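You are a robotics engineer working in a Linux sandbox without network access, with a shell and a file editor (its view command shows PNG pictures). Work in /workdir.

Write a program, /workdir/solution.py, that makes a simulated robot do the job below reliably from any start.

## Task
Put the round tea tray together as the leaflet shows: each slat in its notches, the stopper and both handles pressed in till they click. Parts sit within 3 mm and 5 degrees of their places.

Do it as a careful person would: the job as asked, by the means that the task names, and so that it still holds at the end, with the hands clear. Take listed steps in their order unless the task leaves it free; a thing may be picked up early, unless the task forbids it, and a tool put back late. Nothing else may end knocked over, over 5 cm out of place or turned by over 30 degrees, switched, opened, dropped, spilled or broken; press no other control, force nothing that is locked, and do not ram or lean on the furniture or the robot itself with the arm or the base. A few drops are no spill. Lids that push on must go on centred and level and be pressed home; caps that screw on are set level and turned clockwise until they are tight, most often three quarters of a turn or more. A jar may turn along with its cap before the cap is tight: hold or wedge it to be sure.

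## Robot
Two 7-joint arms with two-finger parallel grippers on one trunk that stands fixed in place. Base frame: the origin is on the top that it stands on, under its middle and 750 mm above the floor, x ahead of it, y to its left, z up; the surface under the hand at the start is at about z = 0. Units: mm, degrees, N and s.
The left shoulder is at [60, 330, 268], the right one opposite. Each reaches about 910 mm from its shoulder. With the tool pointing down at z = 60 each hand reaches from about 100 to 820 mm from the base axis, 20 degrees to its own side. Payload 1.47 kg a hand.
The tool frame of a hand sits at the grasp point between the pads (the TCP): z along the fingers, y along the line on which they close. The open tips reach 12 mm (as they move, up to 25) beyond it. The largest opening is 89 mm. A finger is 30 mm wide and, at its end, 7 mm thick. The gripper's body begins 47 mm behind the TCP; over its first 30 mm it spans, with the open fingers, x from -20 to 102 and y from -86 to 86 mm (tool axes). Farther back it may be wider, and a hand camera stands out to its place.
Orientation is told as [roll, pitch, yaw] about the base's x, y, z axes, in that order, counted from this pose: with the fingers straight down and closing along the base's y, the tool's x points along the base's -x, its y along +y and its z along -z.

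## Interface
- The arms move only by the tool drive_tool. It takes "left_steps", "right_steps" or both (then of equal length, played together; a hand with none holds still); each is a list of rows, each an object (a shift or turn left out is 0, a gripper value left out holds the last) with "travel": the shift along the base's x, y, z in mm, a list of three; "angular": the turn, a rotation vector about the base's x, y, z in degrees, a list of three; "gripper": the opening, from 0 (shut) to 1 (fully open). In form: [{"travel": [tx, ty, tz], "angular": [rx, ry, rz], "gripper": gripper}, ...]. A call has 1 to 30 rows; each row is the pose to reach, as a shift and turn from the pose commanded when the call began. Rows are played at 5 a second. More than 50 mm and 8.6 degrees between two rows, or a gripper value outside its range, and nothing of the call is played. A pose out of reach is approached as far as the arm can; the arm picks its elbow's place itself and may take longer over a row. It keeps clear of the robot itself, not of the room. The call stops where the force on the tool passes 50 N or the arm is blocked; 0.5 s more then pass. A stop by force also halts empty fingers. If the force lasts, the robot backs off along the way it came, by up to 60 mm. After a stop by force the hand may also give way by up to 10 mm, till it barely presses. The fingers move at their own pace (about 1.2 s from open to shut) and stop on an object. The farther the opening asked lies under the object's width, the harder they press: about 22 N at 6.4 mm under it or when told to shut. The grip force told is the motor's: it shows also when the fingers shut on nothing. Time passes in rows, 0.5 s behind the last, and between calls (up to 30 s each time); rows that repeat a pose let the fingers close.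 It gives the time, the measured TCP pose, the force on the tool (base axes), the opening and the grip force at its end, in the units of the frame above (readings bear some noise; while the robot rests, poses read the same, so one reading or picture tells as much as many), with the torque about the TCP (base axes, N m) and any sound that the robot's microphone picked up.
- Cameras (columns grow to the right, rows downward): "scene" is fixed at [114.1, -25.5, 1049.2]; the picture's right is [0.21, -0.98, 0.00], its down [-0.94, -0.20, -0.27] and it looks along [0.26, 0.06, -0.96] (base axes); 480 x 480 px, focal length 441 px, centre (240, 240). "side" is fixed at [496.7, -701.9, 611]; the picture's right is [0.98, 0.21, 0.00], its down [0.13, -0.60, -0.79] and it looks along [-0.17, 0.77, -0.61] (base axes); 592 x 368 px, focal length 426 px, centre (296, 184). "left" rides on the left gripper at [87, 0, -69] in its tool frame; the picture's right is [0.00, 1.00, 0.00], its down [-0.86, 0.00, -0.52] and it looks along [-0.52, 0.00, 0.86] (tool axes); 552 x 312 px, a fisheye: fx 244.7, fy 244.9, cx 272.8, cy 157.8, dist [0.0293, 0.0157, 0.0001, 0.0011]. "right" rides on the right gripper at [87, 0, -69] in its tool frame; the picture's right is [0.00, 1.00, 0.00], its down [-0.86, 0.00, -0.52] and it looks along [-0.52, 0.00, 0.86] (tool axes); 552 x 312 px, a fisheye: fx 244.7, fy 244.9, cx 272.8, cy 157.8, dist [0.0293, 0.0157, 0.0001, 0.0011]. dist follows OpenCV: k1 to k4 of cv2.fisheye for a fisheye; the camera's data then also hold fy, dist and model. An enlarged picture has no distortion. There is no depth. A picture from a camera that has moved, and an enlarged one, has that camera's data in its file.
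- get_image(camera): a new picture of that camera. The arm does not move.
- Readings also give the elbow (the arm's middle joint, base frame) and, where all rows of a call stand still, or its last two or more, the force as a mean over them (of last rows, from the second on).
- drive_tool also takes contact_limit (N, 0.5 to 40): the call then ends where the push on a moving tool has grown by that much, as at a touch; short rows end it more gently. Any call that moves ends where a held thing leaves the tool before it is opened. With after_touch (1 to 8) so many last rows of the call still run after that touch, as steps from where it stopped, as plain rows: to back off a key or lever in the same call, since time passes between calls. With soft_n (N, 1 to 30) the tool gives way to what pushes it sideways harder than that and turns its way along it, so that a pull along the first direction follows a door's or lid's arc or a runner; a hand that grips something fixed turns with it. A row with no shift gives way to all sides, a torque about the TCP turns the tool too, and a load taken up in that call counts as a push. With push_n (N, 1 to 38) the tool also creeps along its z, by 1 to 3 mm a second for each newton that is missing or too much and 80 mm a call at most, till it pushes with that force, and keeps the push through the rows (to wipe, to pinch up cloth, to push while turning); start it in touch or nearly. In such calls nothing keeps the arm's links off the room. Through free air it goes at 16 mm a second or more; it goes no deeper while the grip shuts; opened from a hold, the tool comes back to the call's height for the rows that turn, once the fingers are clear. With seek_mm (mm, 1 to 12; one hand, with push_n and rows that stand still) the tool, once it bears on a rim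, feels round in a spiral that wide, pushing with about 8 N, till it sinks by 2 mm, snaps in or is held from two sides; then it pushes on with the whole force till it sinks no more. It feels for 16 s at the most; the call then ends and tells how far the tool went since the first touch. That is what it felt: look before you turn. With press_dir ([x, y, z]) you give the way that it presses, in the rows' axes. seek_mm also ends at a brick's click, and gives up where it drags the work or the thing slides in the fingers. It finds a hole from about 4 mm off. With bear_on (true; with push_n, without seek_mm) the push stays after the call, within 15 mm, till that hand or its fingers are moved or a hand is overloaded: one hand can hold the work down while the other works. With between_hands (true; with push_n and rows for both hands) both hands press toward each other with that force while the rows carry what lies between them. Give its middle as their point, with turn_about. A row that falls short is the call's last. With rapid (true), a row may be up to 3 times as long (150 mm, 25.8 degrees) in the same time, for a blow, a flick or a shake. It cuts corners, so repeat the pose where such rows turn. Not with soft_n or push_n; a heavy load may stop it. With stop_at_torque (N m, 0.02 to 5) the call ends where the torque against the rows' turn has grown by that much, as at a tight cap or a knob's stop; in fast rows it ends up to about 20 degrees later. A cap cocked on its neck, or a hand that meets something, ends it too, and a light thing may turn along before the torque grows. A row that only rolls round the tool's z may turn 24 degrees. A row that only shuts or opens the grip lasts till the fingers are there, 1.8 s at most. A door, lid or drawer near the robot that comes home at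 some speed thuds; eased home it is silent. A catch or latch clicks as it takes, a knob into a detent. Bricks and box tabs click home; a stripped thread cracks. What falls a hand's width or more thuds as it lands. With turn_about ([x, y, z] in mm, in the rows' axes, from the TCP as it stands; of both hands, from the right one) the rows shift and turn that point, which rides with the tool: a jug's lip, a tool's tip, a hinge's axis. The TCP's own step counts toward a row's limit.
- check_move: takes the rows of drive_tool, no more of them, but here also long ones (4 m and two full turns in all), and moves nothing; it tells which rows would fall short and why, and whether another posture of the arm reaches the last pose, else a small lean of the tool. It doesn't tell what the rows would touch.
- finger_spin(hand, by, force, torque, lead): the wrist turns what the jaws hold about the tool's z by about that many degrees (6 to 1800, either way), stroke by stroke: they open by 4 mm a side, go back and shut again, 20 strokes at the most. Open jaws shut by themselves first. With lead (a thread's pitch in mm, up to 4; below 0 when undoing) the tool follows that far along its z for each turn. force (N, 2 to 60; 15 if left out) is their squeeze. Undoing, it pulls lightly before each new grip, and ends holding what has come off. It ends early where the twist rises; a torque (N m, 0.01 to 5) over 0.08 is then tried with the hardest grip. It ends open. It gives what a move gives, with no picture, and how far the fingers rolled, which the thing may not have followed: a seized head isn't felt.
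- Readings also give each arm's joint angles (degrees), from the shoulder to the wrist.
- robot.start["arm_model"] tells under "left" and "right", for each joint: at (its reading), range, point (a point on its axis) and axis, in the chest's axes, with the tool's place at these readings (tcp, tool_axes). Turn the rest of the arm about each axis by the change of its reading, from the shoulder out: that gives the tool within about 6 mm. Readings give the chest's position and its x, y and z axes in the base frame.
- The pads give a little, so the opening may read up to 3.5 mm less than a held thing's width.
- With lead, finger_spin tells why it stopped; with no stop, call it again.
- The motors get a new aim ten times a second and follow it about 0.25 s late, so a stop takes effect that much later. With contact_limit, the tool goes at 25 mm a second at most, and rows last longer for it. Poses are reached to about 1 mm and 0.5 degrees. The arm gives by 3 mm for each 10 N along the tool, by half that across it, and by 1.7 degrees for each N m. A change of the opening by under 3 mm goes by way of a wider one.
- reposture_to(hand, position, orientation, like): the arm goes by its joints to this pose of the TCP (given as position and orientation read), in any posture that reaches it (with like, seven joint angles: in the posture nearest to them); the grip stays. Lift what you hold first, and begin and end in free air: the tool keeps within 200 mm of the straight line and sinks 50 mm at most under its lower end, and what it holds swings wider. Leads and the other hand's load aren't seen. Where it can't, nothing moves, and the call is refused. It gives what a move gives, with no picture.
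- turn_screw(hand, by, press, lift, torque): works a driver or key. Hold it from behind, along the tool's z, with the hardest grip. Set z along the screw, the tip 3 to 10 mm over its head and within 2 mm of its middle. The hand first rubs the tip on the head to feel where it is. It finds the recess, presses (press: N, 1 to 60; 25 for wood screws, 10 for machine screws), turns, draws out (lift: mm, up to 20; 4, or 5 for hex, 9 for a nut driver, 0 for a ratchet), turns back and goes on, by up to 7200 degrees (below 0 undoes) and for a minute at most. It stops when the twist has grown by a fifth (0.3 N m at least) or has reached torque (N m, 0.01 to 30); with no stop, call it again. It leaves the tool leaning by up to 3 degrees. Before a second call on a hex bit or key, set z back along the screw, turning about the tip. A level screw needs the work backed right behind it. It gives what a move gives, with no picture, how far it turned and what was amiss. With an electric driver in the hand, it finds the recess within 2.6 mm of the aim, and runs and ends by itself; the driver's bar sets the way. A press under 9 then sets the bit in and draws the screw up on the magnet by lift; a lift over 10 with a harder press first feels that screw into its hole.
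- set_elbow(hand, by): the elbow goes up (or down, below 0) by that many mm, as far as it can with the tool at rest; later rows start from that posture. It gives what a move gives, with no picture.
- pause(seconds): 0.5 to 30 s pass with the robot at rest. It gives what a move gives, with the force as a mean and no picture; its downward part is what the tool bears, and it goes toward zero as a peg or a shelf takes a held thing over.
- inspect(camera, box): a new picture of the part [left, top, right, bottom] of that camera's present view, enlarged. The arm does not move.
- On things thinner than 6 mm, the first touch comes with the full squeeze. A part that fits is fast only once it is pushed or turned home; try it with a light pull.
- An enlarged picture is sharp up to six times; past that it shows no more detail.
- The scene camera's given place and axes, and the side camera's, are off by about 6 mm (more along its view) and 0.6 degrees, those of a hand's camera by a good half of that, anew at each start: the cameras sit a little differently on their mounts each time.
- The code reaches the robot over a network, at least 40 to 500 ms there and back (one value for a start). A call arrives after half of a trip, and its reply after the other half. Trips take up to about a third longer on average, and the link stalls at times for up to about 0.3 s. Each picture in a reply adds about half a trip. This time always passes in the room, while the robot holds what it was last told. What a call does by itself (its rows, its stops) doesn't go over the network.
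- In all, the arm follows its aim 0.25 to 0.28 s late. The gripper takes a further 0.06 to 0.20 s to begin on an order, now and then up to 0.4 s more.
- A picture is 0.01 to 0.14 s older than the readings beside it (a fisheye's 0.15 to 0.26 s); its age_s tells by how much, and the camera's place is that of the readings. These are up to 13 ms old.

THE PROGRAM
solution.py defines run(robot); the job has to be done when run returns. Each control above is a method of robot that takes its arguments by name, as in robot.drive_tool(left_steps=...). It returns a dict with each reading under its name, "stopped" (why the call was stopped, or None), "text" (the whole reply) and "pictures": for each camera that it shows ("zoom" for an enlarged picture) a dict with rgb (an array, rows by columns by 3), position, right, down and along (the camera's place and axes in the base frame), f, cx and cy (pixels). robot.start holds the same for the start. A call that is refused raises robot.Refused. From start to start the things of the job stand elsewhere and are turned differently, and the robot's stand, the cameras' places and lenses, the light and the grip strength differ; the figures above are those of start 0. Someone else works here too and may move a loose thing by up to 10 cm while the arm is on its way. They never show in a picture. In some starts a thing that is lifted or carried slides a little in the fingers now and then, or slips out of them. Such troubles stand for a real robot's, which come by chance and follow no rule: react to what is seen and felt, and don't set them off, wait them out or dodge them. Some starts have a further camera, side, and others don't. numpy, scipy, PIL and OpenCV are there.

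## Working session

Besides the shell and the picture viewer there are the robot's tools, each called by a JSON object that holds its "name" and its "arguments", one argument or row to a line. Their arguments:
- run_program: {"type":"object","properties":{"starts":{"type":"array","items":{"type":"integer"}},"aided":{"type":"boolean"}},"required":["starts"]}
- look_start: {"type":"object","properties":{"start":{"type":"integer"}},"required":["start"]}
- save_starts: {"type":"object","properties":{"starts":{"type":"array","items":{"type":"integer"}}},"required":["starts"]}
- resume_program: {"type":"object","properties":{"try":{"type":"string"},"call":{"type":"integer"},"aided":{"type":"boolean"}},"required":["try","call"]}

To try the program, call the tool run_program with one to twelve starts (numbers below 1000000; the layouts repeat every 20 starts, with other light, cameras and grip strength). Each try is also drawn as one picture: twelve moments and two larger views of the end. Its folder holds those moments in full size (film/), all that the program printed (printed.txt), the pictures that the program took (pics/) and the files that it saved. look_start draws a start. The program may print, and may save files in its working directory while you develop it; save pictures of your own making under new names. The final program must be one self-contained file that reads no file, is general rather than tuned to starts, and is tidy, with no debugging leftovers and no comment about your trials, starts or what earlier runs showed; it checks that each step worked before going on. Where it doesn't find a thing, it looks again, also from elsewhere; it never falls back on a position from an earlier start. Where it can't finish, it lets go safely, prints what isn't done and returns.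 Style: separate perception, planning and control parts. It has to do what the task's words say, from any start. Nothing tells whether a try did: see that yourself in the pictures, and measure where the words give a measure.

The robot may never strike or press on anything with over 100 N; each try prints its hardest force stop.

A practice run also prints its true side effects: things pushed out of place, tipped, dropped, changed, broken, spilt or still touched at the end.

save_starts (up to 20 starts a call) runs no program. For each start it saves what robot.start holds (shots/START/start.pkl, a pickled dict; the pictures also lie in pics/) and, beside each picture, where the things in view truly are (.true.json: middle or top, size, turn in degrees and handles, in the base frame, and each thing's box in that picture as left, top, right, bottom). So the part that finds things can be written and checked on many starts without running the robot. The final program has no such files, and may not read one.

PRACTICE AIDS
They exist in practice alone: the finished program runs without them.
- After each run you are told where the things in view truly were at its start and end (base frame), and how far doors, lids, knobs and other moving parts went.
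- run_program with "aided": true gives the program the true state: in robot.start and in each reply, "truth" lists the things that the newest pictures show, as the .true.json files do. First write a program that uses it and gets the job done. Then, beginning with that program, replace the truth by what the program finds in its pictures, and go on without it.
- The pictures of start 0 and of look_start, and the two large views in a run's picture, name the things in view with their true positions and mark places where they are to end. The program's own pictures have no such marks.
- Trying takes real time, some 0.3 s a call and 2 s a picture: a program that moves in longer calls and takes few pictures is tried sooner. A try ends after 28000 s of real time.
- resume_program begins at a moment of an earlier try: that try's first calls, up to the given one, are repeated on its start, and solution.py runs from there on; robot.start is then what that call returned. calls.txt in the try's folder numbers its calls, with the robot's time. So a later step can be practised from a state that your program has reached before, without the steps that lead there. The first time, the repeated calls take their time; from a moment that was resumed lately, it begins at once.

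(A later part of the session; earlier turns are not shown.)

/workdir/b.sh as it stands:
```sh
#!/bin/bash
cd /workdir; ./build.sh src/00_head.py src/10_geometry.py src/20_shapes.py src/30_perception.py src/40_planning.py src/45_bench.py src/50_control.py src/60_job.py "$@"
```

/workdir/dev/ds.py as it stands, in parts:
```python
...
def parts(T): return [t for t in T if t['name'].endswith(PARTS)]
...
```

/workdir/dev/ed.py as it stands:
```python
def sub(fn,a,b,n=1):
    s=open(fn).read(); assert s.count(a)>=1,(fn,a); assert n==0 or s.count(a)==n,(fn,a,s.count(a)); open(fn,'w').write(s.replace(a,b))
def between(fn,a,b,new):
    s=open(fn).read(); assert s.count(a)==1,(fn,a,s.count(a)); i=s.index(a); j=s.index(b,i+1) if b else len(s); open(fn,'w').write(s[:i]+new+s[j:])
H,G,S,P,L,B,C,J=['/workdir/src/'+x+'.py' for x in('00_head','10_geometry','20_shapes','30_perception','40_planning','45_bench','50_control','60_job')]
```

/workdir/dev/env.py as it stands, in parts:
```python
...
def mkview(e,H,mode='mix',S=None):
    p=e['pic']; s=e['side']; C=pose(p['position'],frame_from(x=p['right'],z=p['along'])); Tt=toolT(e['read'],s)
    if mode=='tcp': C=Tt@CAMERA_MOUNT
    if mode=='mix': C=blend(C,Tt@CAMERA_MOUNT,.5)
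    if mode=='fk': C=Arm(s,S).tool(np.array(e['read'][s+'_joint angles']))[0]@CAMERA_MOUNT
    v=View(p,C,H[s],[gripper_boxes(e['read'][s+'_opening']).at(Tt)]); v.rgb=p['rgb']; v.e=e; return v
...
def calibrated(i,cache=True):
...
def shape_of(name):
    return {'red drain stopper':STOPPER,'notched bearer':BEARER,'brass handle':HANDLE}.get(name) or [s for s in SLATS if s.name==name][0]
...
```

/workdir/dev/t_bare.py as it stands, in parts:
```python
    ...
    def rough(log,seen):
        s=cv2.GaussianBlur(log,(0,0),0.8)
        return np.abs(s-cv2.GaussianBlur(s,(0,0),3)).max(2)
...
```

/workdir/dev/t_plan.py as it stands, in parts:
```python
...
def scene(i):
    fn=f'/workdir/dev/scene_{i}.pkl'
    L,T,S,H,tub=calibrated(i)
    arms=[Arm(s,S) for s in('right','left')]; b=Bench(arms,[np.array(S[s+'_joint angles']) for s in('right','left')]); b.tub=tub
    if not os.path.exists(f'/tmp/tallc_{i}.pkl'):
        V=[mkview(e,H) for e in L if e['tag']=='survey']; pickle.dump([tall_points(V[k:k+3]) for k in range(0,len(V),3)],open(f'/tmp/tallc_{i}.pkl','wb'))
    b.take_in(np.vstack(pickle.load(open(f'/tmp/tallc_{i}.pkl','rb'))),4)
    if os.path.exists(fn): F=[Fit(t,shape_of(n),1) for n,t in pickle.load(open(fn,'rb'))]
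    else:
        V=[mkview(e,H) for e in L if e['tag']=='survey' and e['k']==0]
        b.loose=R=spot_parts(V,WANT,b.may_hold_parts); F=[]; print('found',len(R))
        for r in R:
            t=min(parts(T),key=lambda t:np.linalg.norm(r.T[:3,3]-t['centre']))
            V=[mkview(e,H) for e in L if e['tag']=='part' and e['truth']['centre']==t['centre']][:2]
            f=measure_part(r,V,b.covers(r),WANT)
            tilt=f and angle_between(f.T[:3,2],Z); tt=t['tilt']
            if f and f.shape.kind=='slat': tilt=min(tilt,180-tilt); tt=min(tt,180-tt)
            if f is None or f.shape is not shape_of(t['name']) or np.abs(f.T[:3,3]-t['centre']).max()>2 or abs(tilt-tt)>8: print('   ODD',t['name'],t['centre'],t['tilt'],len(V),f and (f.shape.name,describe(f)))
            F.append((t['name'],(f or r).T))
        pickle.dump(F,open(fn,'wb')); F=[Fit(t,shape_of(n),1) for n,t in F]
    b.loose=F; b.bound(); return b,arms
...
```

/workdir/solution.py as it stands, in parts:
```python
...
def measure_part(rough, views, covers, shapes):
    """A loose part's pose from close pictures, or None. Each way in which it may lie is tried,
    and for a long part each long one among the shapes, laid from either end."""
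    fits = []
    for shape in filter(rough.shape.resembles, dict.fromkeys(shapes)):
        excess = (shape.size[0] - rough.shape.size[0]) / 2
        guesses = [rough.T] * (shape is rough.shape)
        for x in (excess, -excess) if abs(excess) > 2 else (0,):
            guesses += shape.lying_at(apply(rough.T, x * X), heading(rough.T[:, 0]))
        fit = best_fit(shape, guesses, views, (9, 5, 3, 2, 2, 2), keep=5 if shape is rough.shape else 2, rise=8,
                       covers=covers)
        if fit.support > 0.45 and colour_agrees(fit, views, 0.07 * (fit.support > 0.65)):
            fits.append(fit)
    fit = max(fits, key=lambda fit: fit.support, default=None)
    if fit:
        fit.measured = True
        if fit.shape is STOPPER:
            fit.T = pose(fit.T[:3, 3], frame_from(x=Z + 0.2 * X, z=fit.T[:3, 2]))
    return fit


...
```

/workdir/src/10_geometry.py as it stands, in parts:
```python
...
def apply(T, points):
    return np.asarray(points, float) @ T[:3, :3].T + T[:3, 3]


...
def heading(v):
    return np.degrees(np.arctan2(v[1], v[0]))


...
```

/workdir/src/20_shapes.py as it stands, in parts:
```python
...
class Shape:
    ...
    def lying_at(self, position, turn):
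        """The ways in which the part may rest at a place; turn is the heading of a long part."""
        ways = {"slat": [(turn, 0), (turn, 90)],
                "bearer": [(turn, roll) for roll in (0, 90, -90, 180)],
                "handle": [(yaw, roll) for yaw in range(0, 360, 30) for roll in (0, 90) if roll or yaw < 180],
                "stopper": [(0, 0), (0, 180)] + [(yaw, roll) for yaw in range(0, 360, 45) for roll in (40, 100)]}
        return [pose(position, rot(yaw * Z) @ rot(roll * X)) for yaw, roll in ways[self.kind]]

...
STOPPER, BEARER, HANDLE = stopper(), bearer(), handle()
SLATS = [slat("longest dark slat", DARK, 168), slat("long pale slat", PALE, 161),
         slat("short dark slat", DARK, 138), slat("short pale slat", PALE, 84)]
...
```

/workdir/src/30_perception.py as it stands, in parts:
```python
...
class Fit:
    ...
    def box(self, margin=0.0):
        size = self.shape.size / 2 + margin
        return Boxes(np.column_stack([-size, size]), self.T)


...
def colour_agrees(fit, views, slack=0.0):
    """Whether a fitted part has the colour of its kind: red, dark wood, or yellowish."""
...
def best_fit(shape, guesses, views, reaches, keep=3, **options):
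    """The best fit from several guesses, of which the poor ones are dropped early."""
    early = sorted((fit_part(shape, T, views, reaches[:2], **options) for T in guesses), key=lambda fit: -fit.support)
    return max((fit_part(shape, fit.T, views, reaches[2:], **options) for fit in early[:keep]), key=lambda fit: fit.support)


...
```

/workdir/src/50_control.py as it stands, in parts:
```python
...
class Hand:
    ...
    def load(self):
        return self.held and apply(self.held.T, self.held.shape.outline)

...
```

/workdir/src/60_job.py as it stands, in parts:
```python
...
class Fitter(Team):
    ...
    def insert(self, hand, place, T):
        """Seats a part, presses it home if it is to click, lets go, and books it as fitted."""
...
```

```bash
cd /workdir/dev; cat /tmp/p2.txt | tail -2; cat > t_kin.py <<'E'
import sys; sys.path.insert(0,'/workdir/dev')
from t_plan import *
LONG=[BEARER]+SLATS
out=[]
for i in map(int,sys.argv[2:]):
    L,T,S,H,tub=calibrated(i)
    R=[Fit(t,shape_of(n),1) for n,t in pickle.load(open(f'oldscenes/scene_{i}.pkl','rb'))]
    for r in R:
        if not r.shape.long: continue
        t=min(parts(T),key=lambda t:np.linalg.norm(r.T[:3,3]-t['centre']))
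        V=[mkview(e,H) for e in L if e['tag']=='part' and e['truth']['centre']==t['centre']][:2]
        if len(V)<2: continue
        covers=[f.box() for f in R if f is not r and f.shape.long]; row=[]
        for shape in LONG:
            excess=(shape.size[0]-r.shape.size[0])/2; g=[r.T]*(shape is r.shape)
            for x in (excess,-excess) if abs(excess)>2 else (0,): g+=shape.lying_at(apply(r.T,x*X),heading(r.T[:,0]))
            f=best_fit(shape,g,V,(9,5,3,2,2,2),keep=3 if shape is r.shape else 2,rise=8,covers=covers)
            row.append((f.support,f.length,colour_agrees(f,V),colour_agrees(f,V,.07),f.T[2,3]))
        out.append((i,LONG.index(r.shape),row))
pickle.dump(out,open(sys.argv[1],'wb'))
E
(timeout 560 python t_kin.py /tmp/k1.pkl 0 2 4 6 8 10 12 14 16 18 &) ; timeout 560 python t_kin.py /tmp/k2.pkl 1 3 5 7 9 11 13 15 17 19; sleep 10; cat > /tmp/t.py <<'E'
import pickle,numpy as np
O=pickle.load(open('/tmp/k1.pkl','rb'))+pickle.load(open('/tmp/k2.pkl','rb')); print(len(O))
for i,k,row in O:
    s=np.array([r[0]*(r[2] or (r[3] and r[0]>.65)) for r in row]); o=np.delete(s,k).max()
    if s[k]-o<0.1 or s[k]<.6: print(i,k,' | '.join(('*' if j==k else '')+'%.2f %3.0f %d%d z%2.0f'%r for j,r in enumerate(row)))
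E
python /tmp/t.py
```

```text
found 12
19 fence 532 0.6 0.0 2.0 0.0 0.0 0.0 0.0 2.2 0.0 0.0 0.2>0.3@150[5s] 0.6 13s
178
0 1 0.38 670 00 z21 | *0.66 591 11 z20 | 0.57 576 00 z23 | 0.60 524 11 z21 | 0.59 420 00 z20
0 2 0.41 724 11 z13 | 0.37 599 00 z12 | *0.67 578 11 z17 | 0.44 535 00 z18 | 0.59 427 11 z19
2 1 0.37 704 00 z16 | *0.70 598 11 z20 | 0.56 580 00 z25 | 0.60 529 11 z23 | 0.55 431 00 z22
2 3 0.27 631 00 z20 | 0.43 562 11 z17 | 0.50 576 00 z18 | *0.53 523 11 z18 | 0.56 416 00 z18
2 4 0.40 472 11 z 1 | 0.43 349 00 z 7 | 0.75 353 11 z 7 | 0.44 350 00 z 7 | *0.84 447 11 z 8
4 1 0.37 733 01 z23 | *0.70 591 11 z19 | 0.57 579 01 z24 | 0.66 534 11 z22 | 0.59 430 01 z25
4 2 0.36 781 11 z 7 | 0.31 620 00 z 1 | *0.72 604 11 z 7 | 0.31 554 00 z 6 | 0.65 444 11 z 9
6 2 0.44 705 11 z14 | 0.56 583 00 z18 | *0.80 567 11 z17 | 0.68 516 00 z18 | 0.71 414 11 z18
6 1 0.43 664 00 z23 | *0.74 566 11 z19 | 0.69 558 00 z25 | 0.66 515 11 z23 | 0.63 418 00 z22
8 1 0.35 713 00 z20 | *0.64 596 11 z20 | 0.56 582 00 z25 | 0.56 528 11 z22 | 0.57 430 00 z23
10 1 0.41 711 00 z14 | *0.76 596 11 z20 | 0.62 579 01 z25 | 0.66 530 11 z21 | 0.63 425 01 z20
12 1 0.36 702 00 z18 | *0.59 587 11 z20 | 0.57 576 00 z25 | 0.51 535 11 z24 | 0.59 427 00 z24
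12 2 0.37 747 11 z25 | 0.39 587 00 z17 | *0.72 580 11 z21 | 0.49 526 00 z22 | 0.63 427 11 z22
12 2 0.40 693 11 z14 | 0.46 585 00 z20 | *0.74 574 11 z19 | 0.51 530 00 z20 | 0.67 424 11 z21
12 3 0.27 690 00 z13 | 0.41 535 11 z15 | 0.39 570 01 z15 | *0.49 527 11 z16 | 0.46 417 00 z18
12 4 0.39 440 11 z 6 | 0.38 363 00 z 8 | 0.73 365 11 z 7 | 0.38 357 00 z 8 | *0.81 418 11 z 7
14 2 0.41 689 11 z15 | 0.55 587 00 z20 | *0.78 573 11 z20 | 0.60 526 00 z21 | 0.70 425 11 z22
14 1 0.40 665 00 z11 | *0.60 597 11 z 8 | 0.43 583 00 z13 | 0.53 528 11 z 9 | 0.43 443 00 z17
14 3 0.30 772 00 z 2 | 0.37 515 11 z17 | 0.37 573 01 z16 | *0.55 536 11 z15 | 0.45 422 01 z14
16 1 0.43 710 00 z15 | *0.73 603 11 z14 | 0.51 603 00 z18 | 0.68 539 11 z15 | 0.64 427 00 z14
16 2 0.39 726 11 z13 | 0.38 598 00 z14 | *0.66 587 11 z17 | 0.50 540 00 z18 | 0.58 430 11 z19
16 4 0.38 393 11 z15 | 0.53 356 00 z14 | 0.64 366 11 z13 | 0.49 388 00 z14 | *0.73 423 11 z15
18 2 0.36 712 11 z10 | 0.42 589 00 z10 | *0.70 582 11 z13 | 0.49 538 00 z15 | 0.63 432 11 z17
18 3 0.25 645 01 z17 | 0.42 575 11 z18 | 0.40 556 00 z17 | *0.57 503 11 z17 | 0.45 420 00 z18
18 4 0.45 246 11 z74 | 0.48 332 00 z12 | 0.63 337 11 z34 | 0.48 331 00 z13 | *0.59 414 11 z13
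5 1 0.35 732 00 z25 | *0.61 592 11 z20 | 0.58 578 00 z25 | 0.58 530 11 z22 | 0.57 426 00 z23
5 3 0.24 778 00 z 6 | 0.41 557 11 z27 | 0.44 587 00 z13 | *0.54 545 11 z18 | 0.57 431 00 z19
7 4 0.46 413 11 z28 | 0.65 360 01 z16 | 0.79 350 11 z16 | 0.66 351 00 z17 | *0.88 432 11 z19
9 2 0.42 690 11 z15 | 0.44 586 00 z21 | *0.73 560 11 z20 | 0.55 530 00 z22 | 0.63 418 11 z23
11 1 0.45 688 00 z15 | *0.69 590 11 z20 | 0.59 560 00 z26 | 0.61 527 11 z22 | 0.56 421 00 z20
11 3 0.20 781 00 z11 | 0.44 519 11 z12 | 0.39 535 00 z12 | *0.57 525 11 z14 | 0.53 444 00 z18
11 3 0.30 649 01 z16 | 0.49 498 11 z16 | 0.53 564 11 z15 | *0.58 533 11 z17 | 0.61 429 00 z17
11 4 0.40 419 11 z19 | 0.63 342 00 z16 | 0.75 352 11 z15 | 0.64 335 00 z16 | *0.82 408 11 z15
15 3 0.27 694 00 z16 | 0.49 448 11 z18 | 0.43 573 00 z20 | *0.56 535 11 z17 | 0.44 420 00 z26
17 3 0.49 523 00 z 7 | 0.79 477 11 z 6 | 0.56 521 00 z 6 | *0.88 563 11 z 6 | 0.58 449 00 z 6
17 2 0.24 764 11 z 5 | 0.16 617 00 z13 | *0.49 602 11 z 7 | 0.20 555 00 z 7 | 0.51 443 11 z14
17 4 0.36 398 11 z13 | 0.59 328 00 z19 | 0.77 343 11 z18 | 0.60 319 00 z19 | *0.84 412 11 z19
19 2 0.39 729 11 z23 | 0.44 594 00 z12 | *0.70 577 11 z19 | 0.52 533 00 z18 | 0.63 423 11 z18
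19 3 0.33 588 00 z10 | 0.76 469 11 z16 | 0.53 466 00 z14 | *0.82 545 11 z16 | 0.45 443 00 z16
```

```bash
cd /workdir; cat > /tmp/e4.py <<'E'
import sys; sys.path.insert(0,'/workdir/dev')
from ed import *
sub(P,'''    """A loose part's pose from close pictures, or None. Each way in which it may lie is tried,
    and for a long part each long one among the shapes, laid from either end."""''','''    """A loose part's pose from close pictures, or None. Each way in which it may lie is tried, and for a long part
    each long one among the shapes, laid from either end. If it was taken for the first shape, that has the doubt."""''')
sub(P,"fit = max(fits, key=lambda fit: fit.support, default=None)","fit = max(fits, key=lambda fit: fit.support + 0.05 * (fit.shape is rough.shape is shapes[0]), default=None)")
E
python /tmp/e4.py; sed -i 's/b.covers(r),WANT)/b.covers(r),[r.shape]+WANT)/' dev/t_plan.py; cp dev/oldscenes/scene_1[78].pkl dev/; ./b.sh dev/hooks.py; python -m pyflakes solution.py 2>&1 | head; python -c "import solution"
```

```text
2246 solution.py
python3.13: No module named pyflakes
```

{"name": "run_program", "arguments": {
  "starts": [301,302,306,310,312,314,317,304,308,309,311,313]
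}}

```text
start 301: the program ran to its end; ended at 892 s after 456 calls; force stops 0; side effects: none; picture: runs/021_start301/film.png
truly, at the start (base frame, mm): longest dark slat middle [317.0, 230.0, 20.0], turned 0.0 degrees; long pale slat middle [439.0, 324.0, 7.0], turned 1.0 degrees; long pale slat middle [317.0, 288.0, 20.0], turned 0.0 degrees; short dark slat middle [317.0, 201.0, 20.0], turned 0.0 degrees; short dark slat middle [319.0, 164.0, 20.0], turned 7.0 degrees; short pale slat middle [276.0, 383.0, 17.0], turned -15.0 degrees; short pale slat middle [553.0, 203.0, 7.0], turned 70.0 degrees; notched bearer middle [416.0, -227.0, 12.0], turned 90.0 degrees; notched bearer middle [302.0, -206.0, 20.0], turned 0.0 degrees; brass handle middle [342.0, -248.0, 31.0], turned -90.0 degrees; brass handle middle [195.0, -355.0, 22.0], turned -132.0 degrees; red drain stopper middle [167.0, -210.0, 9.0], turned 61.0 degrees; kettle lid middle [506.0, -172.0, 207.0], turned to 80.0 degrees (shut 0.0, open 80.0); kettle lid button middle [502.0, -195.0, 148.0], slid to -0.0 (shut 0.0, open 3.0); electric kettle middle [511.0, -140.0, 74.0], turned -99.0 degrees; stoneware cup middle [468.0, -13.0, 35.0], turned 111.0 degrees
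truly, at the end (base frame, mm): longest dark slat middle [301.0, 0.0, 35.0], turned -91.0 degrees; long pale slat middle [278.0, 0.0, 35.0], turned -91.0 degrees; long pale slat middle [324.0, 0.0, 35.0], turned -91.0 degrees; short dark slat middle [346.0, 0.0, 35.0], turned -90.0 degrees; short dark slat middle [255.0, 0.0, 35.0], turned -91.0 degrees; short pale slat middle [232.0, 1.0, 35.0], turned -91.0 degrees; short pale slat middle [370.0, 0.0, 35.0], turned -90.0 degrees; notched bearer middle [301.0, 26.0, 22.0], turned 0.0 degrees; notched bearer middle [301.0, -26.0, 22.0], turned 0.0 degrees; brass handle middle [302.0, 106.0, 55.0], turned -90.0 degrees; brass handle middle [302.0, -106.0, 55.0], turned -90.0 degrees; red drain stopper middle [302.0, 0.0, 15.0], turned -65.0 degrees; kettle lid middle [506.0, -172.0, 207.0], turned to 80.0 degrees (shut 0.0, open 80.0); kettle lid button middle [502.0, -195.0, 148.0], slid to -0.0 (shut 0.0, open 3.0); mobile phone middle [293.0, 407.0, 5.0], turned -78.0 degrees; bearer board middle [302.0, -232.0, 9.0], turned -90.0 degrees
truly, parts that move: kettle lid turns from 0 (shut) to 80 (open) degrees: 80 at the start, 80 to 80 on the way, 80 at the end; kettle lid button slides from 0 (shut) to 3 (open) mm: -0 at the start, -0 to -0 on the way, -0 at the end; earbud case lid turns from 0 (shut) to 100 (open) degrees: -0 at the start, -0 to -0 on the way, -0 at the end; kettle switch turns from 0 (shut) to 14 (open) degrees: 0 at the start, 0 to 0 on the way, 0 at the end
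stopper: it cannot be fitted from this grip
handle: the left hand was held up
handle: the left hand was held up
handle: the left hand was held up
The tray is put together.
calls 450 real 1720 cpu 148

start 302: the program ran to its end; ended at 946 s after 479 calls; force stops 0; side effects: none; picture: runs/021_start302/film.png
truly, at the start (base frame, mm): longest dark slat middle [317.0, 230.0, 20.0], turned 0.0 degrees; long pale slat middle [403.0, 174.0, 18.0], turned -172.0 degrees; long pale slat middle [317.0, 288.0, 20.0], turned 0.0 degrees; short dark slat middle [315.0, 397.0, 17.0], turned 146.0 degrees; short dark slat middle [317.0, 259.0, 20.0], turned 0.0 degrees; short pale slat middle [513.0, 323.0, 7.0], turned -4.0 degrees; short pale slat middle [561.0, 205.0, 7.0], turned 116.0 degrees; notched bearer middle [312.0, -163.0, 20.0], turned -6.0 degrees; notched bearer middle [309.0, -199.0, 20.0], turned -6.0 degrees; brass handle middle [209.0, -242.0, 11.0], turned -167.0 degrees; brass handle middle [343.0, -294.0, 14.0], turned -33.0 degrees; red drain stopper middle [257.0, -298.0, 19.0], turned -82.0 degrees; kettle lid middle [506.0, -172.0, 207.0], turned to 80.0 degrees (shut 0.0, open 80.0); kettle lid button middle [502.0, -195.0, 148.0], slid to -0.0 (shut 0.0, open 3.0); earbud case lid middle [432.0, 446.0, 20.0], turned to -0.0 degrees (shut 0.0, open 100.0); electric kettle middle [511.0, -140.0, 74.0], turned -99.0 degrees
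truly, at the end (base frame, mm): longest dark slat middle [301.0, -1.0, 35.0], turned -89.0 degrees; long pale slat middle [278.0, 1.0, 35.0], turned 91.0 degrees; long pale slat middle [324.0, 0.0, 35.0], turned -89.0 degrees; short dark slat middle [255.0, 0.0, 35.0], turned 91.0 degrees; short dark slat middle [347.0, 0.0, 35.0], turned -89.0 degrees; short pale slat middle [232.0, 0.0, 35.0], turned -89.0 degrees; short pale slat middle [370.0, 1.0, 35.0], turned 91.0 degrees; notched bearer middle [301.0, -25.0, 22.0], turned 0.0 degrees; notched bearer middle [300.0, 27.0, 22.0], turned 0.0 degrees; brass handle middle [303.0, -106.0, 55.0], turned -89.0 degrees; brass handle middle [302.0, 106.0, 55.0], turned -91.0 degrees; red drain stopper middle [302.0, 0.0, 15.0], turned -109.0 degrees; kettle lid middle [506.0, -172.0, 207.0], turned to 80.0 degrees (shut 0.0, open 80.0); kettle lid button middle [502.0, -195.0, 148.0], slid to -0.0 (shut 0.0, open 3.0); mobile phone middle [285.0, 400.0, 5.0], turned -102.0 degrees; bearer board middle [306.0, -225.0, 9.0], turned -96.0 degrees
truly, parts that move: kettle lid turns from 0 (shut) to 80 (open) degrees: 80 at the start, 80 to 80 on the way, 80 at the end; kettle lid button slides from 0 (shut) to 3 (open) mm: -0 at the start, -0 to -0 on the way, -0 at the end; earbud case lid turns from 0 (shut) to 100 (open) degrees: -0 at the start, -0 to -0 on the way, -0 at the end; kettle switch turns from 0 (shut) to 14 (open) degrees: 0 at the start, 0 to 0 on the way, 0 at the end
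short pale slat: it met something above its place
handle: it cannot be fitted from this grip
The tray is put together.
calls 473 real 1826 cpu 148

start 306: the program ran to its end; ended at 861 s after 364 calls; force stops 0; side effects: none; picture: runs/021_start306/film.png
truly, at the start (base frame, mm): longest dark slat middle [338.0, 333.0, 20.0], turned 0.0 degrees; long pale slat middle [288.0, 490.0, 17.0], turned -164.0 degrees; long pale slat middle [338.0, 391.0, 20.0], turned 0.0 degrees; short dark slat middle [248.0, 288.0, 17.0], turned -9.0 degrees; short dark slat middle [338.0, 362.0, 20.0], turned 0.0 degrees; short pale slat middle [457.0, 357.0, 20.0], turned 75.0 degrees; short pale slat middle [561.0, 323.0, 12.0], turned 180.0 degrees; notched bearer middle [300.0, -40.0, 4.0], turned 0.0 degrees; notched bearer middle [207.0, -239.0, 12.0], turned 178.0 degrees; brass handle middle [407.0, -73.0, 22.0], turned 4.0 degrees; brass handle middle [455.0, -187.0, 22.0], turned 48.0 degrees; red drain stopper middle [222.0, -161.0, 19.0], turned -135.0 degrees; kettle lid middle [506.0, -72.0, 207.0], turned to 80.0 degrees (shut 0.0, open 80.0); kettle lid button middle [502.0, -95.0, 148.0], slid to -0.0 (shut 0.0, open 3.0); electric kettle middle [511.0, -40.0, 74.0], turned -99.0 degrees; stoneware cup middle [469.0, 87.0, 35.0], turned 111.0 degrees
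truly, at the end (base frame, mm): longest dark slat middle [338.0, 333.0, 20.0], turned 0.0 degrees; long pale slat middle [288.0, 490.0, 17.0], turned -164.0 degrees; long pale slat middle [338.0, 391.0, 20.0], turned 0.0 degrees; short dark slat middle [248.0, 288.0, 17.0], turned -9.0 degrees; short dark slat middle [338.0, 362.0, 20.0], turned 0.0 degrees; short pale slat middle [457.0, 357.0, 20.0], turned 75.0 degrees; short pale slat middle [561.0, 323.0, 12.0], turned 180.0 degrees; notched bearer middle [304.0, -46.0, 4.0], turned -1.0 degrees; notched bearer middle [302.0, 126.0, 22.0], turned -180.0 degrees; brass handle middle [407.0, -73.0, 22.0], turned 4.0 degrees; brass handle middle [455.0, -187.0, 22.0], turned 48.0 degrees; red drain stopper middle [302.0, 100.0, 15.0], turned -106.0 degrees; slat board middle [383.0, 333.0, 7.0], turned -90.0 degrees; cleaning cloth middle [395.0, -361.0, 5.0]; kettle lid middle [506.0, -72.0, 207.0], turned to 80.0 degrees (shut 0.0, open 80.0); kettle lid button middle [502.0, -95.0, 148.0], slid to -0.0 (shut 0.0, open 3.0)
truly, parts that move: kettle lid turns from 0 (shut) to 80 (open) degrees: 80 at the start, 80 to 80 on the way, 80 at the end; kettle lid button slides from 0 (shut) to 3 (open) mm: -0 at the start, -0 to -0 on the way, -0 at the end; kettle switch turns from 0 (shut) to 14 (open) degrees: 0 at the start, 0 to 0 on the way, 0 at the end
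bearer: the fingers met something on the way down
bearer: the fingers met something on the way down
bearer: it lay too close to something to be gripped
bearer: the fingers met something on the way down
bearer: the fingers met something on the way down
bearer: it lay too close to something to be gripped
bearer: the fingers met something on the way down
bearer: the fingers met something on the way down
bearer: it lay too close to something to be gripped
bearer: the fingers met something on the way down
bearer: the fingers met something on the way down
bearer: it lay too close to something to be gripped
bearer: the fingers met something on the way down
bearer: the fingers met something on the way down
bearer: it lay too close to something to be gripped
bearer: the fingers met something on the way down
bearer: the fingers met something on the way down
bearer: it lay too close to something to be gripped
bearer: the fingers met something on the way down
bearer: the fingers met something on the way down
bearer: it lay too close to something to be gripped
Not fitted: bearer, longest dark slat, long pale slat, long pale slat, short dark slat, short dark slat, short pale slat, short pale slat, handle, handle
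calls 364 real 1550 cpu 207

start 310: the program ran to its end; ended at 688 s after 419 calls; force stops 0; side effects: none; picture: runs/021_start310/film.png
truly, at the start (base frame, mm): longest dark slat middle [296.0, 226.0, 20.0], turned 0.0 degrees; long pale slat middle [296.0, 168.0, 20.0], turned 0.0 degrees; long pale slat middle [296.0, 284.0, 20.0], turned 0.0 degrees; short dark slat middle [296.0, 197.0, 20.0], turned 0.0 degrees; short dark slat middle [327.0, 380.0, 17.0], turned 0.0 degrees; short pale slat middle [469.0, 317.0, 13.0], turned -143.0 degrees; short pale slat middle [546.0, 228.0, 7.0], turned 73.0 degrees; notched bearer middle [304.0, -165.0, 20.0], turned 4.0 degrees; notched bearer middle [306.0, -201.0, 20.0], turned 4.0 degrees; brass handle middle [320.0, -258.0, 30.0], turned 79.0 degrees; brass handle middle [518.0, -293.0, 22.0], turned 113.0 degrees; red drain stopper middle [197.0, -306.0, 11.0], turned -95.0 degrees; kettle lid middle [506.0, -172.0, 207.0], turned to 80.0 degrees (shut 0.0, open 80.0); kettle lid button middle [502.0, -195.0, 148.0], slid to -0.0 (shut 0.0, open 3.0); bottle cap middle [700.0, 473.0, 174.0], turned -52.0 degrees; earbud case lid middle [432.0, 446.0, 20.0], turned to -0.0 degrees (shut 0.0, open 100.0)
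truly, at the end (base frame, mm): longest dark slat middle [301.0, -1.0, 35.0], turned -90.0 degrees; long pale slat middle [279.0, -1.0, 35.0], turned -90.0 degrees; long pale slat middle [324.0, -2.0, 35.0], turned -90.0 degrees; short dark slat middle [348.0, 0.0, 35.0], turned -90.0 degrees; short dark slat middle [255.0, 1.0, 35.0], turned -90.0 degrees; short pale slat middle [232.0, 1.0, 35.0], turned 90.0 degrees; short pale slat middle [371.0, 0.0, 35.0], turned -90.0 degrees; notched bearer middle [302.0, 26.0, 22.0], turned 0.0 degrees; notched bearer middle [302.0, -26.0, 22.0], turned -1.0 degrees; brass handle middle [302.0, 106.0, 55.0], turned 89.0 degrees; brass handle middle [301.0, -106.0, 55.0], turned 91.0 degrees; red drain stopper middle [302.0, 0.0, 15.0], turned 24.0 degrees; kettle lid middle [506.0, -172.0, 207.0], turned to 80.0 degrees (shut 0.0, open 80.0); kettle lid button middle [502.0, -195.0, 148.0], slid to -0.0 (shut 0.0, open 3.0); mobile phone middle [305.0, 399.0, 5.0], turned -106.0 degrees; bearer board middle [308.0, -227.0, 9.0], turned -86.0 degrees
truly, parts that move: kettle lid turns from 0 (shut) to 80 (open) degrees: 80 at the start, 80 to 80 on the way, 80 at the end; kettle lid button slides from 0 (shut) to 3 (open) mm: -0 at the start, -0 to -0 on the way, -0 at the end; earbud case lid turns from 0 (shut) to 100 (open) degrees: -0 at the start, -0 to -0 on the way, -0 at the end; kettle switch turns from 0 (shut) to 14 (open) degrees: 0 at the start, 0 to 0 on the way, 0 at the end
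The tray is put together.
calls 414 real 1394 cpu 108

start 312: the program ran to its end; ended at 915 s after 479 calls; force stops 0; side effects: none; picture: runs/021_start312/film.png
truly, at the start (base frame, mm): longest dark slat middle [267.0, 280.0, 20.0], turned 0.0 degrees; long pale slat middle [266.0, 214.0, 20.0], turned 167.0 degrees; long pale slat middle [267.0, 338.0, 20.0], turned 0.0 degrees; short dark slat middle [321.0, 399.0, 17.0], turned -148.0 degrees; short dark slat middle [267.0, 309.0, 20.0], turned 0.0 degrees; short pale slat middle [510.0, 231.0, 7.0], turned 164.0 degrees; short pale slat middle [444.0, 372.0, 7.0], turned 178.0 degrees; notched bearer middle [247.0, -109.0, 20.0], turned 1.0 degrees; notched bearer middle [210.0, -175.0, 18.0], turned 0.0 degrees; brass handle middle [352.0, -198.0, 10.0], turned 10.0 degrees; brass handle middle [154.0, -309.0, 22.0], turned 47.0 degrees; red drain stopper middle [157.0, -239.0, 19.0], turned 8.0 degrees; kettle lid middle [456.0, -122.0, 207.0], turned to 80.0 degrees (shut 0.0, open 80.0); kettle lid button middle [452.0, -145.0, 148.0], slid to -0.0 (shut 0.0, open 3.0); mobile phone middle [263.0, 429.0, 5.0], turned -84.0 degrees; slat board middle [312.0, 280.0, 7.0], turned -90.0 degrees
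truly, at the end (base frame, mm): longest dark slat middle [250.0, 49.0, 35.0], turned -91.0 degrees; long pale slat middle [273.0, 49.0, 35.0], turned 89.0 degrees; long pale slat middle [227.0, 51.0, 35.0], turned -91.0 degrees; short dark slat middle [205.0, 50.0, 35.0], turned 89.0 degrees; short dark slat middle [296.0, 49.0, 35.0], turned -91.0 degrees; short pale slat middle [320.0, 50.0, 35.0], turned -90.0 degrees; short pale slat middle [181.0, 50.0, 35.0], turned 90.0 degrees; notched bearer middle [251.0, 76.0, 22.0], turned 0.0 degrees; notched bearer middle [250.0, 24.0, 22.0], turned 180.0 degrees; brass handle middle [251.0, 156.0, 55.0], turned -90.0 degrees; brass handle middle [154.0, -309.0, 22.0], turned 47.0 degrees; red drain stopper middle [252.0, 50.0, 15.0], turned 94.0 degrees; kettle lid middle [456.0, -122.0, 207.0], turned to 80.0 degrees (shut 0.0, open 80.0); kettle lid button middle [452.0, -145.0, 148.0], slid to -0.0 (shut 0.0, open 3.0); slat board middle [312.0, 280.0, 6.0], turned -90.0 degrees; cleaning cloth middle [345.0, -411.0, 5.0]
truly, parts that move: kettle lid turns from 0 (shut) to 80 (open) degrees: 80 at the start, 80 to 80 on the way, 80 at the end; kettle lid button slides from 0 (shut) to 3 (open) mm: -0 at the start, -0 to -0 on the way, -0 at the end; earbud case lid turns from 0 (shut) to 100 (open) degrees: -0 at the start, -0 to -0 on the way, -0 at the end; top desk drawer slides from 0 (shut) to 360 (open) mm: 0 at the start, 0 to 0 on the way, 0 at the end; kettle switch turns from 0 (shut) to 14 (open) degrees: 0 at the start, 0 to 0 on the way, 0 at the end
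handle: the fingers met something on the way down
handle: it lay too close to something to be gripped
handle: it lay too close to something to be gripped
handle: it lay too close to something to be gripped
handle: it lay too close to something to be gripped
handle: it lay too close to something to be gripped
handle: it lay too close to something to be gripped
handle: it lay too close to something to be gripped
handle: it lay too close to something to be gripped
handle: it lay too close to something to be gripped
handle: it lay too close to something to be gripped
handle: it lay too close to something to be gripped
Not fitted: handle
calls 470 real 1817 cpu 197

start 314: the program ran to its end; ended at 1273 s after 720 calls; force stops 0; side effects: none; picture: runs/021_start314/film.png
truly, at the start (base frame, mm): longest dark slat middle [477.0, 283.0, 7.0], turned -91.0 degrees; long pale slat middle [267.0, 222.0, 20.0], turned 0.0 degrees; long pale slat middle [267.0, 338.0, 20.0], turned 0.0 degrees; short dark slat middle [267.0, 251.0, 20.0], turned 0.0 degrees; short dark slat middle [255.0, 398.0, 16.0], turned -29.0 degrees; short pale slat middle [397.0, 280.0, 20.0], turned -90.0 degrees; short pale slat middle [437.0, 280.0, 20.0], turned -90.0 degrees; notched bearer middle [267.0, -111.0, 21.0], turned 8.0 degrees; notched bearer middle [252.0, -156.0, 20.0], turned 0.0 degrees; brass handle middle [272.0, -271.0, 22.0], turned 97.0 degrees; brass handle middle [194.0, -254.0, 13.0], turned 110.0 degrees; red drain stopper middle [354.0, -244.0, 11.0], turned 71.0 degrees; kettle lid middle [456.0, -122.0, 207.0], turned to 80.0 degrees (shut 0.0, open 80.0); kettle lid button middle [452.0, -145.0, 148.0], slid to -0.0 (shut 0.0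, open 3.0); electric kettle middle [461.0, -90.0, 74.0], turned -99.0 degrees; slat board middle [312.0, 280.0, 7.0], turned -90.0 degrees
truly, at the end (base frame, mm): longest dark slat middle [252.0, 48.0, 35.0], turned -90.0 degrees; long pale slat middle [275.0, 49.0, 35.0], turned -90.0 degrees; long pale slat middle [229.0, 48.0, 35.0], turned -90.0 degrees; short dark slat middle [298.0, 49.0, 35.0], turned -89.0 degrees; short dark slat middle [206.0, 48.0, 35.0], turned 91.0 degrees; short pale slat middle [320.0, 50.0, 35.0], turned -90.0 degrees; short pale slat middle [183.0, 49.0, 35.0], turned -90.0 degrees; notched bearer middle [252.0, 23.0, 22.0], turned 1.0 degrees; notched bearer middle [251.0, 75.0, 22.0], turned 1.0 degrees; brass handle middle [250.0, 155.0, 55.0], turned -90.0 degrees; brass handle middle [253.0, -57.0, 55.0], turned 91.0 degrees; red drain stopper middle [251.0, 49.0, 15.0], turned 6.0 degrees; kettle lid middle [456.0, -122.0, 207.0], turned to 80.0 degrees (shut 0.0, open 80.0); kettle lid button middle [452.0, -145.0, 148.0], slid to -0.0 (shut 0.0, open 3.0); slat board middle [312.0, 280.0, 7.0], turned -90.0 degrees; cleaning cloth middle [345.0, -411.0, 5.0]
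truly, parts that move: kettle lid turns from 0 (shut) to 80 (open) degrees: 80 at the start, 80 to 80 on the way, 80 at the end; kettle lid button slides from 0 (shut) to 3 (open) mm: -0 at the start, -0 to -0 on the way, -0 at the end; earbud case lid turns from 0 (shut) to 100 (open) degrees: -0 at the start, -0 to -0 on the way, -0 at the end; kettle switch turns from 0 (shut) to 14 (open) degrees: 0 at the start, 0 to 0 on the way, 0 at the end
stopper: the fingers met something on the way down
bearer: it is caught on something
handle: the fingers met something on the way down
handle: it slipped out of the fingers
handle: it cannot be fitted from this grip
handle: the fingers met something on the way down
handle: it cannot be fitted from this grip
The tray is put together.
calls 710 real 2526 cpu 209

start 317: the program ran to its end; ended at 2231 s after 1449 calls; force stops 0; side effects: none; picture: runs/021_start317/film.png
truly, at the start (base frame, mm): longest dark slat middle [317.0, 180.0, 20.0], turned 0.0 degrees; long pale slat middle [265.0, 65.0, 7.0], turned -6.0 degrees; long pale slat middle [317.0, 238.0, 20.0], turned 0.0 degrees; short dark slat middle [543.0, 243.0, 7.0], turned -103.0 degrees; short dark slat middle [317.0, 209.0, 20.0], turned 0.0 degrees; short pale slat middle [379.0, 300.0, 12.0], turned 120.0 degrees; short pale slat middle [302.0, 300.0, 17.0], turned -71.0 degrees; notched bearer middle [302.0, -220.0, 20.0], turned 0.0 degrees; notched bearer middle [332.0, -194.0, 12.0], turned 177.0 degrees; brass handle middle [236.0, -291.0, 30.0], turned 88.0 degrees; brass handle middle [420.0, -337.0, 10.0], turned 124.0 degrees; red drain stopper middle [219.0, -408.0, 11.0], turned 79.0 degrees; kettle lid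 middle [506.0, -222.0, 207.0], turned to 80.0 degrees (shut 0.0, open 80.0); kettle lid button middle [502.0, -245.0, 148.0], slid to -0.0 (shut 0.0, open 3.0); electric kettle middle [511.0, -190.0, 74.0], turned -99.0 degrees; stoneware cup middle [468.0, -63.0, 35.0], turned 111.0 degrees
truly, at the end (base frame, mm): longest dark slat middle [303.0, -50.0, 35.0], turned -90.0 degrees; long pale slat middle [265.0, 65.0, 7.0], turned -6.0 degrees; long pale slat middle [326.0, -51.0, 35.0], turned -90.0 degrees; short dark slat middle [543.0, 243.0, 7.0], turned -103.0 degrees; short dark slat middle [317.0, 209.0, 20.0], turned 0.0 degrees; short pale slat middle [379.0, 300.0, 12.0], turned 120.0 degrees; short pale slat middle [302.0, 300.0, 17.0], turned -71.0 degrees; notched bearer middle [303.0, -24.0, 22.0], turned 0.0 degrees; notched bearer middle [303.0, -77.0, 22.0], turned 180.0 degrees; brass handle middle [236.0, -291.0, 30.0], turned 88.0 degrees; brass handle middle [420.0, -337.0, 10.0], turned 123.0 degrees; red drain stopper middle [302.0, -50.0, 15.0], turned -35.0 degrees; kettle lid middle [506.0, -222.0, 207.0], turned to 80.0 degrees (shut 0.0, open 80.0); kettle lid button middle [502.0, -245.0, 148.0], slid to -0.0 (shut 0.0, open 3.0); mobile phone middle [280.0, 332.0, 5.0], turned -89.0 degrees; bearer board middle [302.0, -282.0, 9.0], turned -90.0 degrees
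truly, parts that move: kettle lid turns from 0 (shut) to 80 (open) degrees: 80 at the start, 80 to 80 on the way, 80 at the end; kettle lid button slides from 0 (shut) to 3 (open) mm: -0 at the start, -0 to -0 on the way, -0 at the end; earbud case lid turns from 0 (shut) to 100 (open) degrees: -0 at the start, -0 to -0 on the way, -0 at the end; kettle switch turns from 0 (shut) to 14 (open) degrees: 0 at the start, 0 to 0 on the way, 0 at the end
long pale slat: it has moved
long pale slat: it was not found
long pale slat: it was not found
long pale slat: it was not found
long pale slat: it was not found
long pale slat: it was not found
long pale slat: it was not found
long pale slat: it was not found
long pale slat: it was not found
long pale slat: it was not found
long pale slat: it lay too close to something to be gripped
long pale slat: it was not found
Not fitted: long pale slat, short dark slat, short dark slat, short pale slat, short pale slat, handle, handle
calls 1448 real 4455 cpu 770

start 304: the program ran to its end; ended at 829 s after 473 calls; force stops 0; side effects: none; picture: runs/021_start304/film.png
truly, at the start (base frame, mm): longest dark slat middle [269.0, 240.0, 20.0], turned -1.0 degrees; long pale slat middle [253.0, 136.0, 7.0], turned -178.0 degrees; long pale slat middle [375.0, 282.0, 19.0], turned 3.0 degrees; short dark slat middle [317.0, 201.0, 20.0], turned 0.0 degrees; short dark slat middle [256.0, 378.0, 17.0], turned 29.0 degrees; short pale slat middle [558.0, 206.0, 7.0], turned -50.0 degrees; short pale slat middle [459.0, 227.0, 15.0], turned -176.0 degrees; notched bearer middle [281.0, -163.0, 20.0], turned 3.0 degrees; notched bearer middle [283.0, -199.0, 20.0], turned 3.0 degrees; brass handle middle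 [517.0, -307.0, 22.0], turned 130.0 degrees; brass handle middle [205.0, -362.0, 22.0], turned 37.0 degrees; red drain stopper middle [280.0, -304.0, 19.0], turned -80.0 degrees; kettle lid middle [506.0, -172.0, 207.0], turned to 80.0 degrees (shut 0.0, open 80.0); kettle lid button middle [502.0, -195.0, 148.0], slid to -0.0 (shut 0.0, open 3.0); electric kettle middle [511.0, -140.0, 74.0], turned -99.0 degrees; slat board middle [362.0, 230.0, 7.0], turned -90.0 degrees
truly, at the end (base frame, mm): longest dark slat middle [300.0, -1.0, 35.0], turned -90.0 degrees; long pale slat middle [278.0, -1.0, 35.0], turned 90.0 degrees; long pale slat middle [323.0, -1.0, 35.0], turned -90.0 degrees; short dark slat middle [346.0, 0.0, 35.0], turned -90.0 degrees; short dark slat middle [255.0, 1.0, 35.0], turned -90.0 degrees; short pale slat middle [231.0, 1.0, 35.0], turned 89.0 degrees; short pale slat middle [369.0, 0.0, 35.0], turned 89.0 degrees; notched bearer middle [300.0, -26.0, 22.0], turned 0.0 degrees; notched bearer middle [300.0, 26.0, 22.0], turned 0.0 degrees; brass handle middle [302.0, 106.0, 55.0], turned 89.0 degrees; brass handle middle [301.0, -106.0, 55.0], turned 91.0 degrees; red drain stopper middle [301.0, 0.0, 15.0], turned -81.0 degrees; kettle lid middle [506.0, -172.0, 207.0], turned to 80.0 degrees (shut 0.0, open 80.0); kettle lid button middle [502.0, -195.0, 148.0], slid to -0.0 (shut 0.0, open 3.0); mobile phone middle [291.0, 402.0, 5.0], turned -84.0 degrees; bearer board middle [285.0, -225.0, 9.0], turned -87.0 degrees
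truly, parts that move: kettle lid turns from 0 (shut) to 80 (open) degrees: 80 at the start, 80 to 80 on the way, 80 at the end; kettle lid button slides from 0 (shut) to 3 (open) mm: -0 at the start, -0 to -0 on the way, -0 at the end; earbud case lid turns from 0 (shut) to 100 (open) degrees: -0 at the start, -0 to -0 on the way, -0 at the end; kettle switch turns from 0 (shut) to 14 (open) degrees: 0 at the start, 0 to 0 on the way, 0 at the end; top desk drawer slides from 0 (shut) to 360 (open) mm: 0 at the start, 0 to 0 on the way, 0 at the end
handle: the left hand was held up
handle: the left hand was held up
handle: the left hand was held up
The tray is put together.
calls 462 real 1738 cpu 161

start 308: the program ran to its end; ended at 4395 s after 1925 calls; force stops 0; side effects: cloth was pushed out of place; tray bung is still touched; picture: runs/021_start308/film.png
truly, at the start (base frame, mm): longest dark slat middle [317.0, 230.0, 20.0], turned 0.0 degrees; long pale slat middle [317.0, 172.0, 20.0], turned 0.0 degrees; long pale slat middle [317.0, 288.0, 20.0], turned 0.0 degrees; short dark slat middle [317.0, 201.0, 20.0], turned 0.0 degrees; short dark slat middle [317.0, 259.0, 20.0], turned 0.0 degrees; short pale slat middle [466.0, 326.0, 7.0], turned 176.0 degrees; short pale slat middle [290.0, 412.0, 17.0], turned 83.0 degrees; notched bearer middle [311.0, -165.0, 20.0], turned 0.0 degrees; notched bearer middle [312.0, -201.0, 20.0], turned 0.0 degrees; brass handle middle [223.0, -242.0, 11.0], turned 36.0 degrees; brass handle middle [501.0, -306.0, 22.0], turned -98.0 degrees; red drain stopper middle [389.0, -341.0, 11.0], turned 6.0 degrees; kettle lid middle [506.0, -172.0, 207.0], turned to 80.0 degrees (shut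 0.0, open 80.0); kettle lid button middle [502.0, -195.0, 148.0], slid to -0.0 (shut 0.0, open 3.0); stoneware cup middle [468.0, -13.0, 35.0], turned 111.0 degrees; stoneware cup middle [469.0, 75.0, 35.0], turned 44.0 degrees
truly, at the end (base frame, mm): longest dark slat middle [317.0, 230.0, 20.0], turned 0.0 degrees; long pale slat middle [317.0, 172.0, 20.0], turned 0.0 degrees; long pale slat middle [317.0, 288.0, 20.0], turned 0.0 degrees; short dark slat middle [317.0, 201.0, 20.0], turned 0.0 degrees; short dark slat middle [317.0, 259.0, 20.0], turned 0.0 degrees; short pale slat middle [466.0, 326.0, 7.0], turned 176.0 degrees; short pale slat middle [290.0, 412.0, 17.0], turned 83.0 degrees; notched bearer middle [311.0, -165.0, 20.0], turned 0.0 degrees; notched bearer middle [312.0, -201.0, 20.0], turned 0.0 degrees; brass handle middle [223.0, -242.0, 11.0], turned 36.0 degrees; brass handle middle [501.0, -306.0, 22.0], turned -98.0 degrees; red drain stopper middle [308.0, -330.0, 307.0], turned 15.0 degrees; kettle lid middle [506.0, -172.0, 207.0], turned to 80.0 degrees (shut 0.0, open 80.0); kettle lid button middle [502.0, -195.0, 148.0], slid to -0.0 (shut 0.0, open 3.0); cleaning cloth middle [330.0, -327.0, 19.0]; mobile phone middle [295.0, 417.0, 5.0], turned -108.0 degrees
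truly, parts that move: kettle lid turns from 0 (shut) to 80 (open) degrees: 80 at the start, 80 to 80 on the way, 80 at the end; kettle lid button slides from 0 (shut) to 3 (open) mm: -0 at the start, -0 to -0 on the way, -0 at the end; earbud case lid turns from 0 (shut) to 100 (open) degrees: -0 at the start, -0 to -0 on the way, -0 at the end
stopper: it slipped out of the fingers
stopper: it was not found
stopper: it was not found
stopper: it was not found
stopper: it was not found
stopper: it was not found
stopper: it was not found
stopper: it was not found
stopper: it was not found
stopper: it was not found
stopper: it was not found
stopper: it was not found
Not fitted: stopper, bearer, bearer, longest dark slat, long pale slat, long pale slat, short dark slat, short dark slat, short pale slat, short pale slat, handle, handle
calls 1925 real 9741 cpu 2098

start 309: the program ran to its end; ended at 552 s after 272 calls; force stops 0; side effects: none; picture: runs/021_start309/film.png
truly, at the start (base frame, mm): longest dark slat middle [316.0, 185.0, 20.0], turned -1.0 degrees; long pale slat middle [315.0, 127.0, 20.0], turned -1.0 degrees; long pale slat middle [229.0, 290.0, 19.0], turned 141.0 degrees; short dark slat middle [316.0, 156.0, 20.0], turned -1.0 degrees; short dark slat middle [316.0, 214.0, 20.0], turned -1.0 degrees; short pale slat middle [343.0, 373.0, 13.0], turned 11.0 degrees; short pale slat middle [566.0, 171.0, 7.0], turned 123.0 degrees; notched bearer middle [287.0, -301.0, 20.0], turned 94.0 degrees; notched bearer middle [201.0, -345.0, 12.0], turned -77.0 degrees; brass handle middle [389.0, -327.0, 30.0], turned -170.0 degrees; brass handle middle [512.0, -332.0, 22.0], turned 5.0 degrees; red drain stopper middle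 [385.0, -256.0, 19.0], turned 6.0 degrees; kettle lid middle [506.0, -222.0, 207.0], turned to 80.0 degrees (shut 0.0, open 80.0); kettle lid button middle [502.0, -245.0, 148.0], slid to -0.0 (shut 0.0, open 3.0); slat board middle [361.0, 184.0, 7.0], turned -91.0 degrees; stoneware cup middle [469.0, 25.0, 35.0], turned 44.0 degrees
truly, at the end (base frame, mm): longest dark slat middle [301.0, -51.0, 35.0], turned -89.0 degrees; long pale slat middle [324.0, -50.0, 35.0], turned -89.0 degrees; long pale slat middle [229.0, 290.0, 19.0], turned 141.0 degrees; short dark slat middle [315.0, 156.0, 20.0], turned -1.0 degrees; short dark slat middle [316.0, 214.0, 20.0], turned -1.0 degrees; short pale slat middle [343.0, 373.0, 13.0], turned 11.0 degrees; short pale slat middle [566.0, 171.0, 7.0], turned 123.0 degrees; notched bearer middle [301.0, -77.0, 22.0], turned 0.0 degrees; notched bearer middle [300.0, -24.0, 22.0], turned -180.0 degrees; brass handle middle [389.0, -327.0, 30.0], turned -170.0 degrees; brass handle middle [512.0, -332.0, 22.0], turned 5.0 degrees; red drain stopper middle [302.0, -50.0, 15.0], turned 175.0 degrees; kettle lid middle [506.0, -222.0, 207.0], turned to 80.0 degrees (shut 0.0, open 80.0); kettle lid button middle [502.0, -245.0, 148.0], slid to -0.0 (shut 0.0, open 3.0); bearer board middle [299.0, -281.0, 9.0], turned -85.0 degrees; mobile phone middle [229.0, 364.0, 5.0], turned -71.0 degrees
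truly, parts that move: kettle lid turns from 0 (shut) to 80 (open) degrees: 80 at the start, 80 to 80 on the way, 80 at the end; kettle lid button slides from 0 (shut) to 3 (open) mm: -0 at the start, -0 to -0 on the way, -0 at the end; kettle switch turns from 0 (shut) to 14 (open) degrees: 0 at the start, 0 to 0 on the way, 0 at the end; earbud case lid turns from 0 (shut) to 100 (open) degrees: -0 at the start, -0 to -0 on the way, -0 at the end; top desk drawer slides from 0 (shut) to 360 (open) mm: 0 at the start, 0 to 0 on the way, 0 at the end
long pale slat: the left hand was held up
long pale slat: the left hand was held up
long pale slat: the left hand was held up
long pale slat: the left hand was held up
long pale slat: the left hand was held up
long pale slat: the left hand was held up
long pale slat: the left hand was held up
long pale slat: the left hand was held up
long pale slat: the left hand was held up
long pale slat: the left hand was held up
long pale slat: the left hand was held up
long pale slat: the left hand was held up
long pale slat: the left hand was held up
Not fitted: long pale slat, short dark slat, short dark slat, short pale slat, short pale slat, handle, handle
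calls 271 real 1054 cpu 105

start 311: the program ran to its end; ended at 1147 s after 641 calls; force stops 0; side effects: none; picture: runs/021_start311/film.png
truly, at the start (base frame, mm): longest dark slat middle [304.0, 240.0, 20.0], turned -2.0 degrees; long pale slat middle [302.0, 182.0, 20.0], turned -2.0 degrees; long pale slat middle [232.0, 360.0, 17.0], turned 51.0 degrees; short dark slat middle [422.0, 321.0, 13.0], turned 167.0 degrees; short dark slat middle [323.0, 341.0, 17.0], turned -84.0 degrees; short pale slat middle [434.0, 235.0, 20.0], turned -92.0 degrees; short pale slat middle [497.0, 205.0, 15.0], turned -157.0 degrees; notched bearer middle [283.0, -167.0, 20.0], turned -4.0 degrees; notched bearer middle [281.0, -203.0, 20.0], turned -4.0 degrees; brass handle middle [220.0, -391.0, 22.0], turned 80.0 degrees; brass handle middle [450.0, -260.0, 22.0], turned 81.0 degrees; red drain stopper middle [334.0, -342.0, 9.0], turned 1.0 degrees; kettle lid middle [506.0, -172.0, 207.0], turned to 80.0 degrees (shut 0.0, open 80.0); kettle lid button middle [502.0, -195.0, 148.0], slid to -0.0 (shut 0.0, open 3.0); electric kettle middle [511.0, -140.0, 74.0], turned -99.0 degrees; stoneware cup middle [468.0, -13.0, 35.0], turned 111.0 degrees
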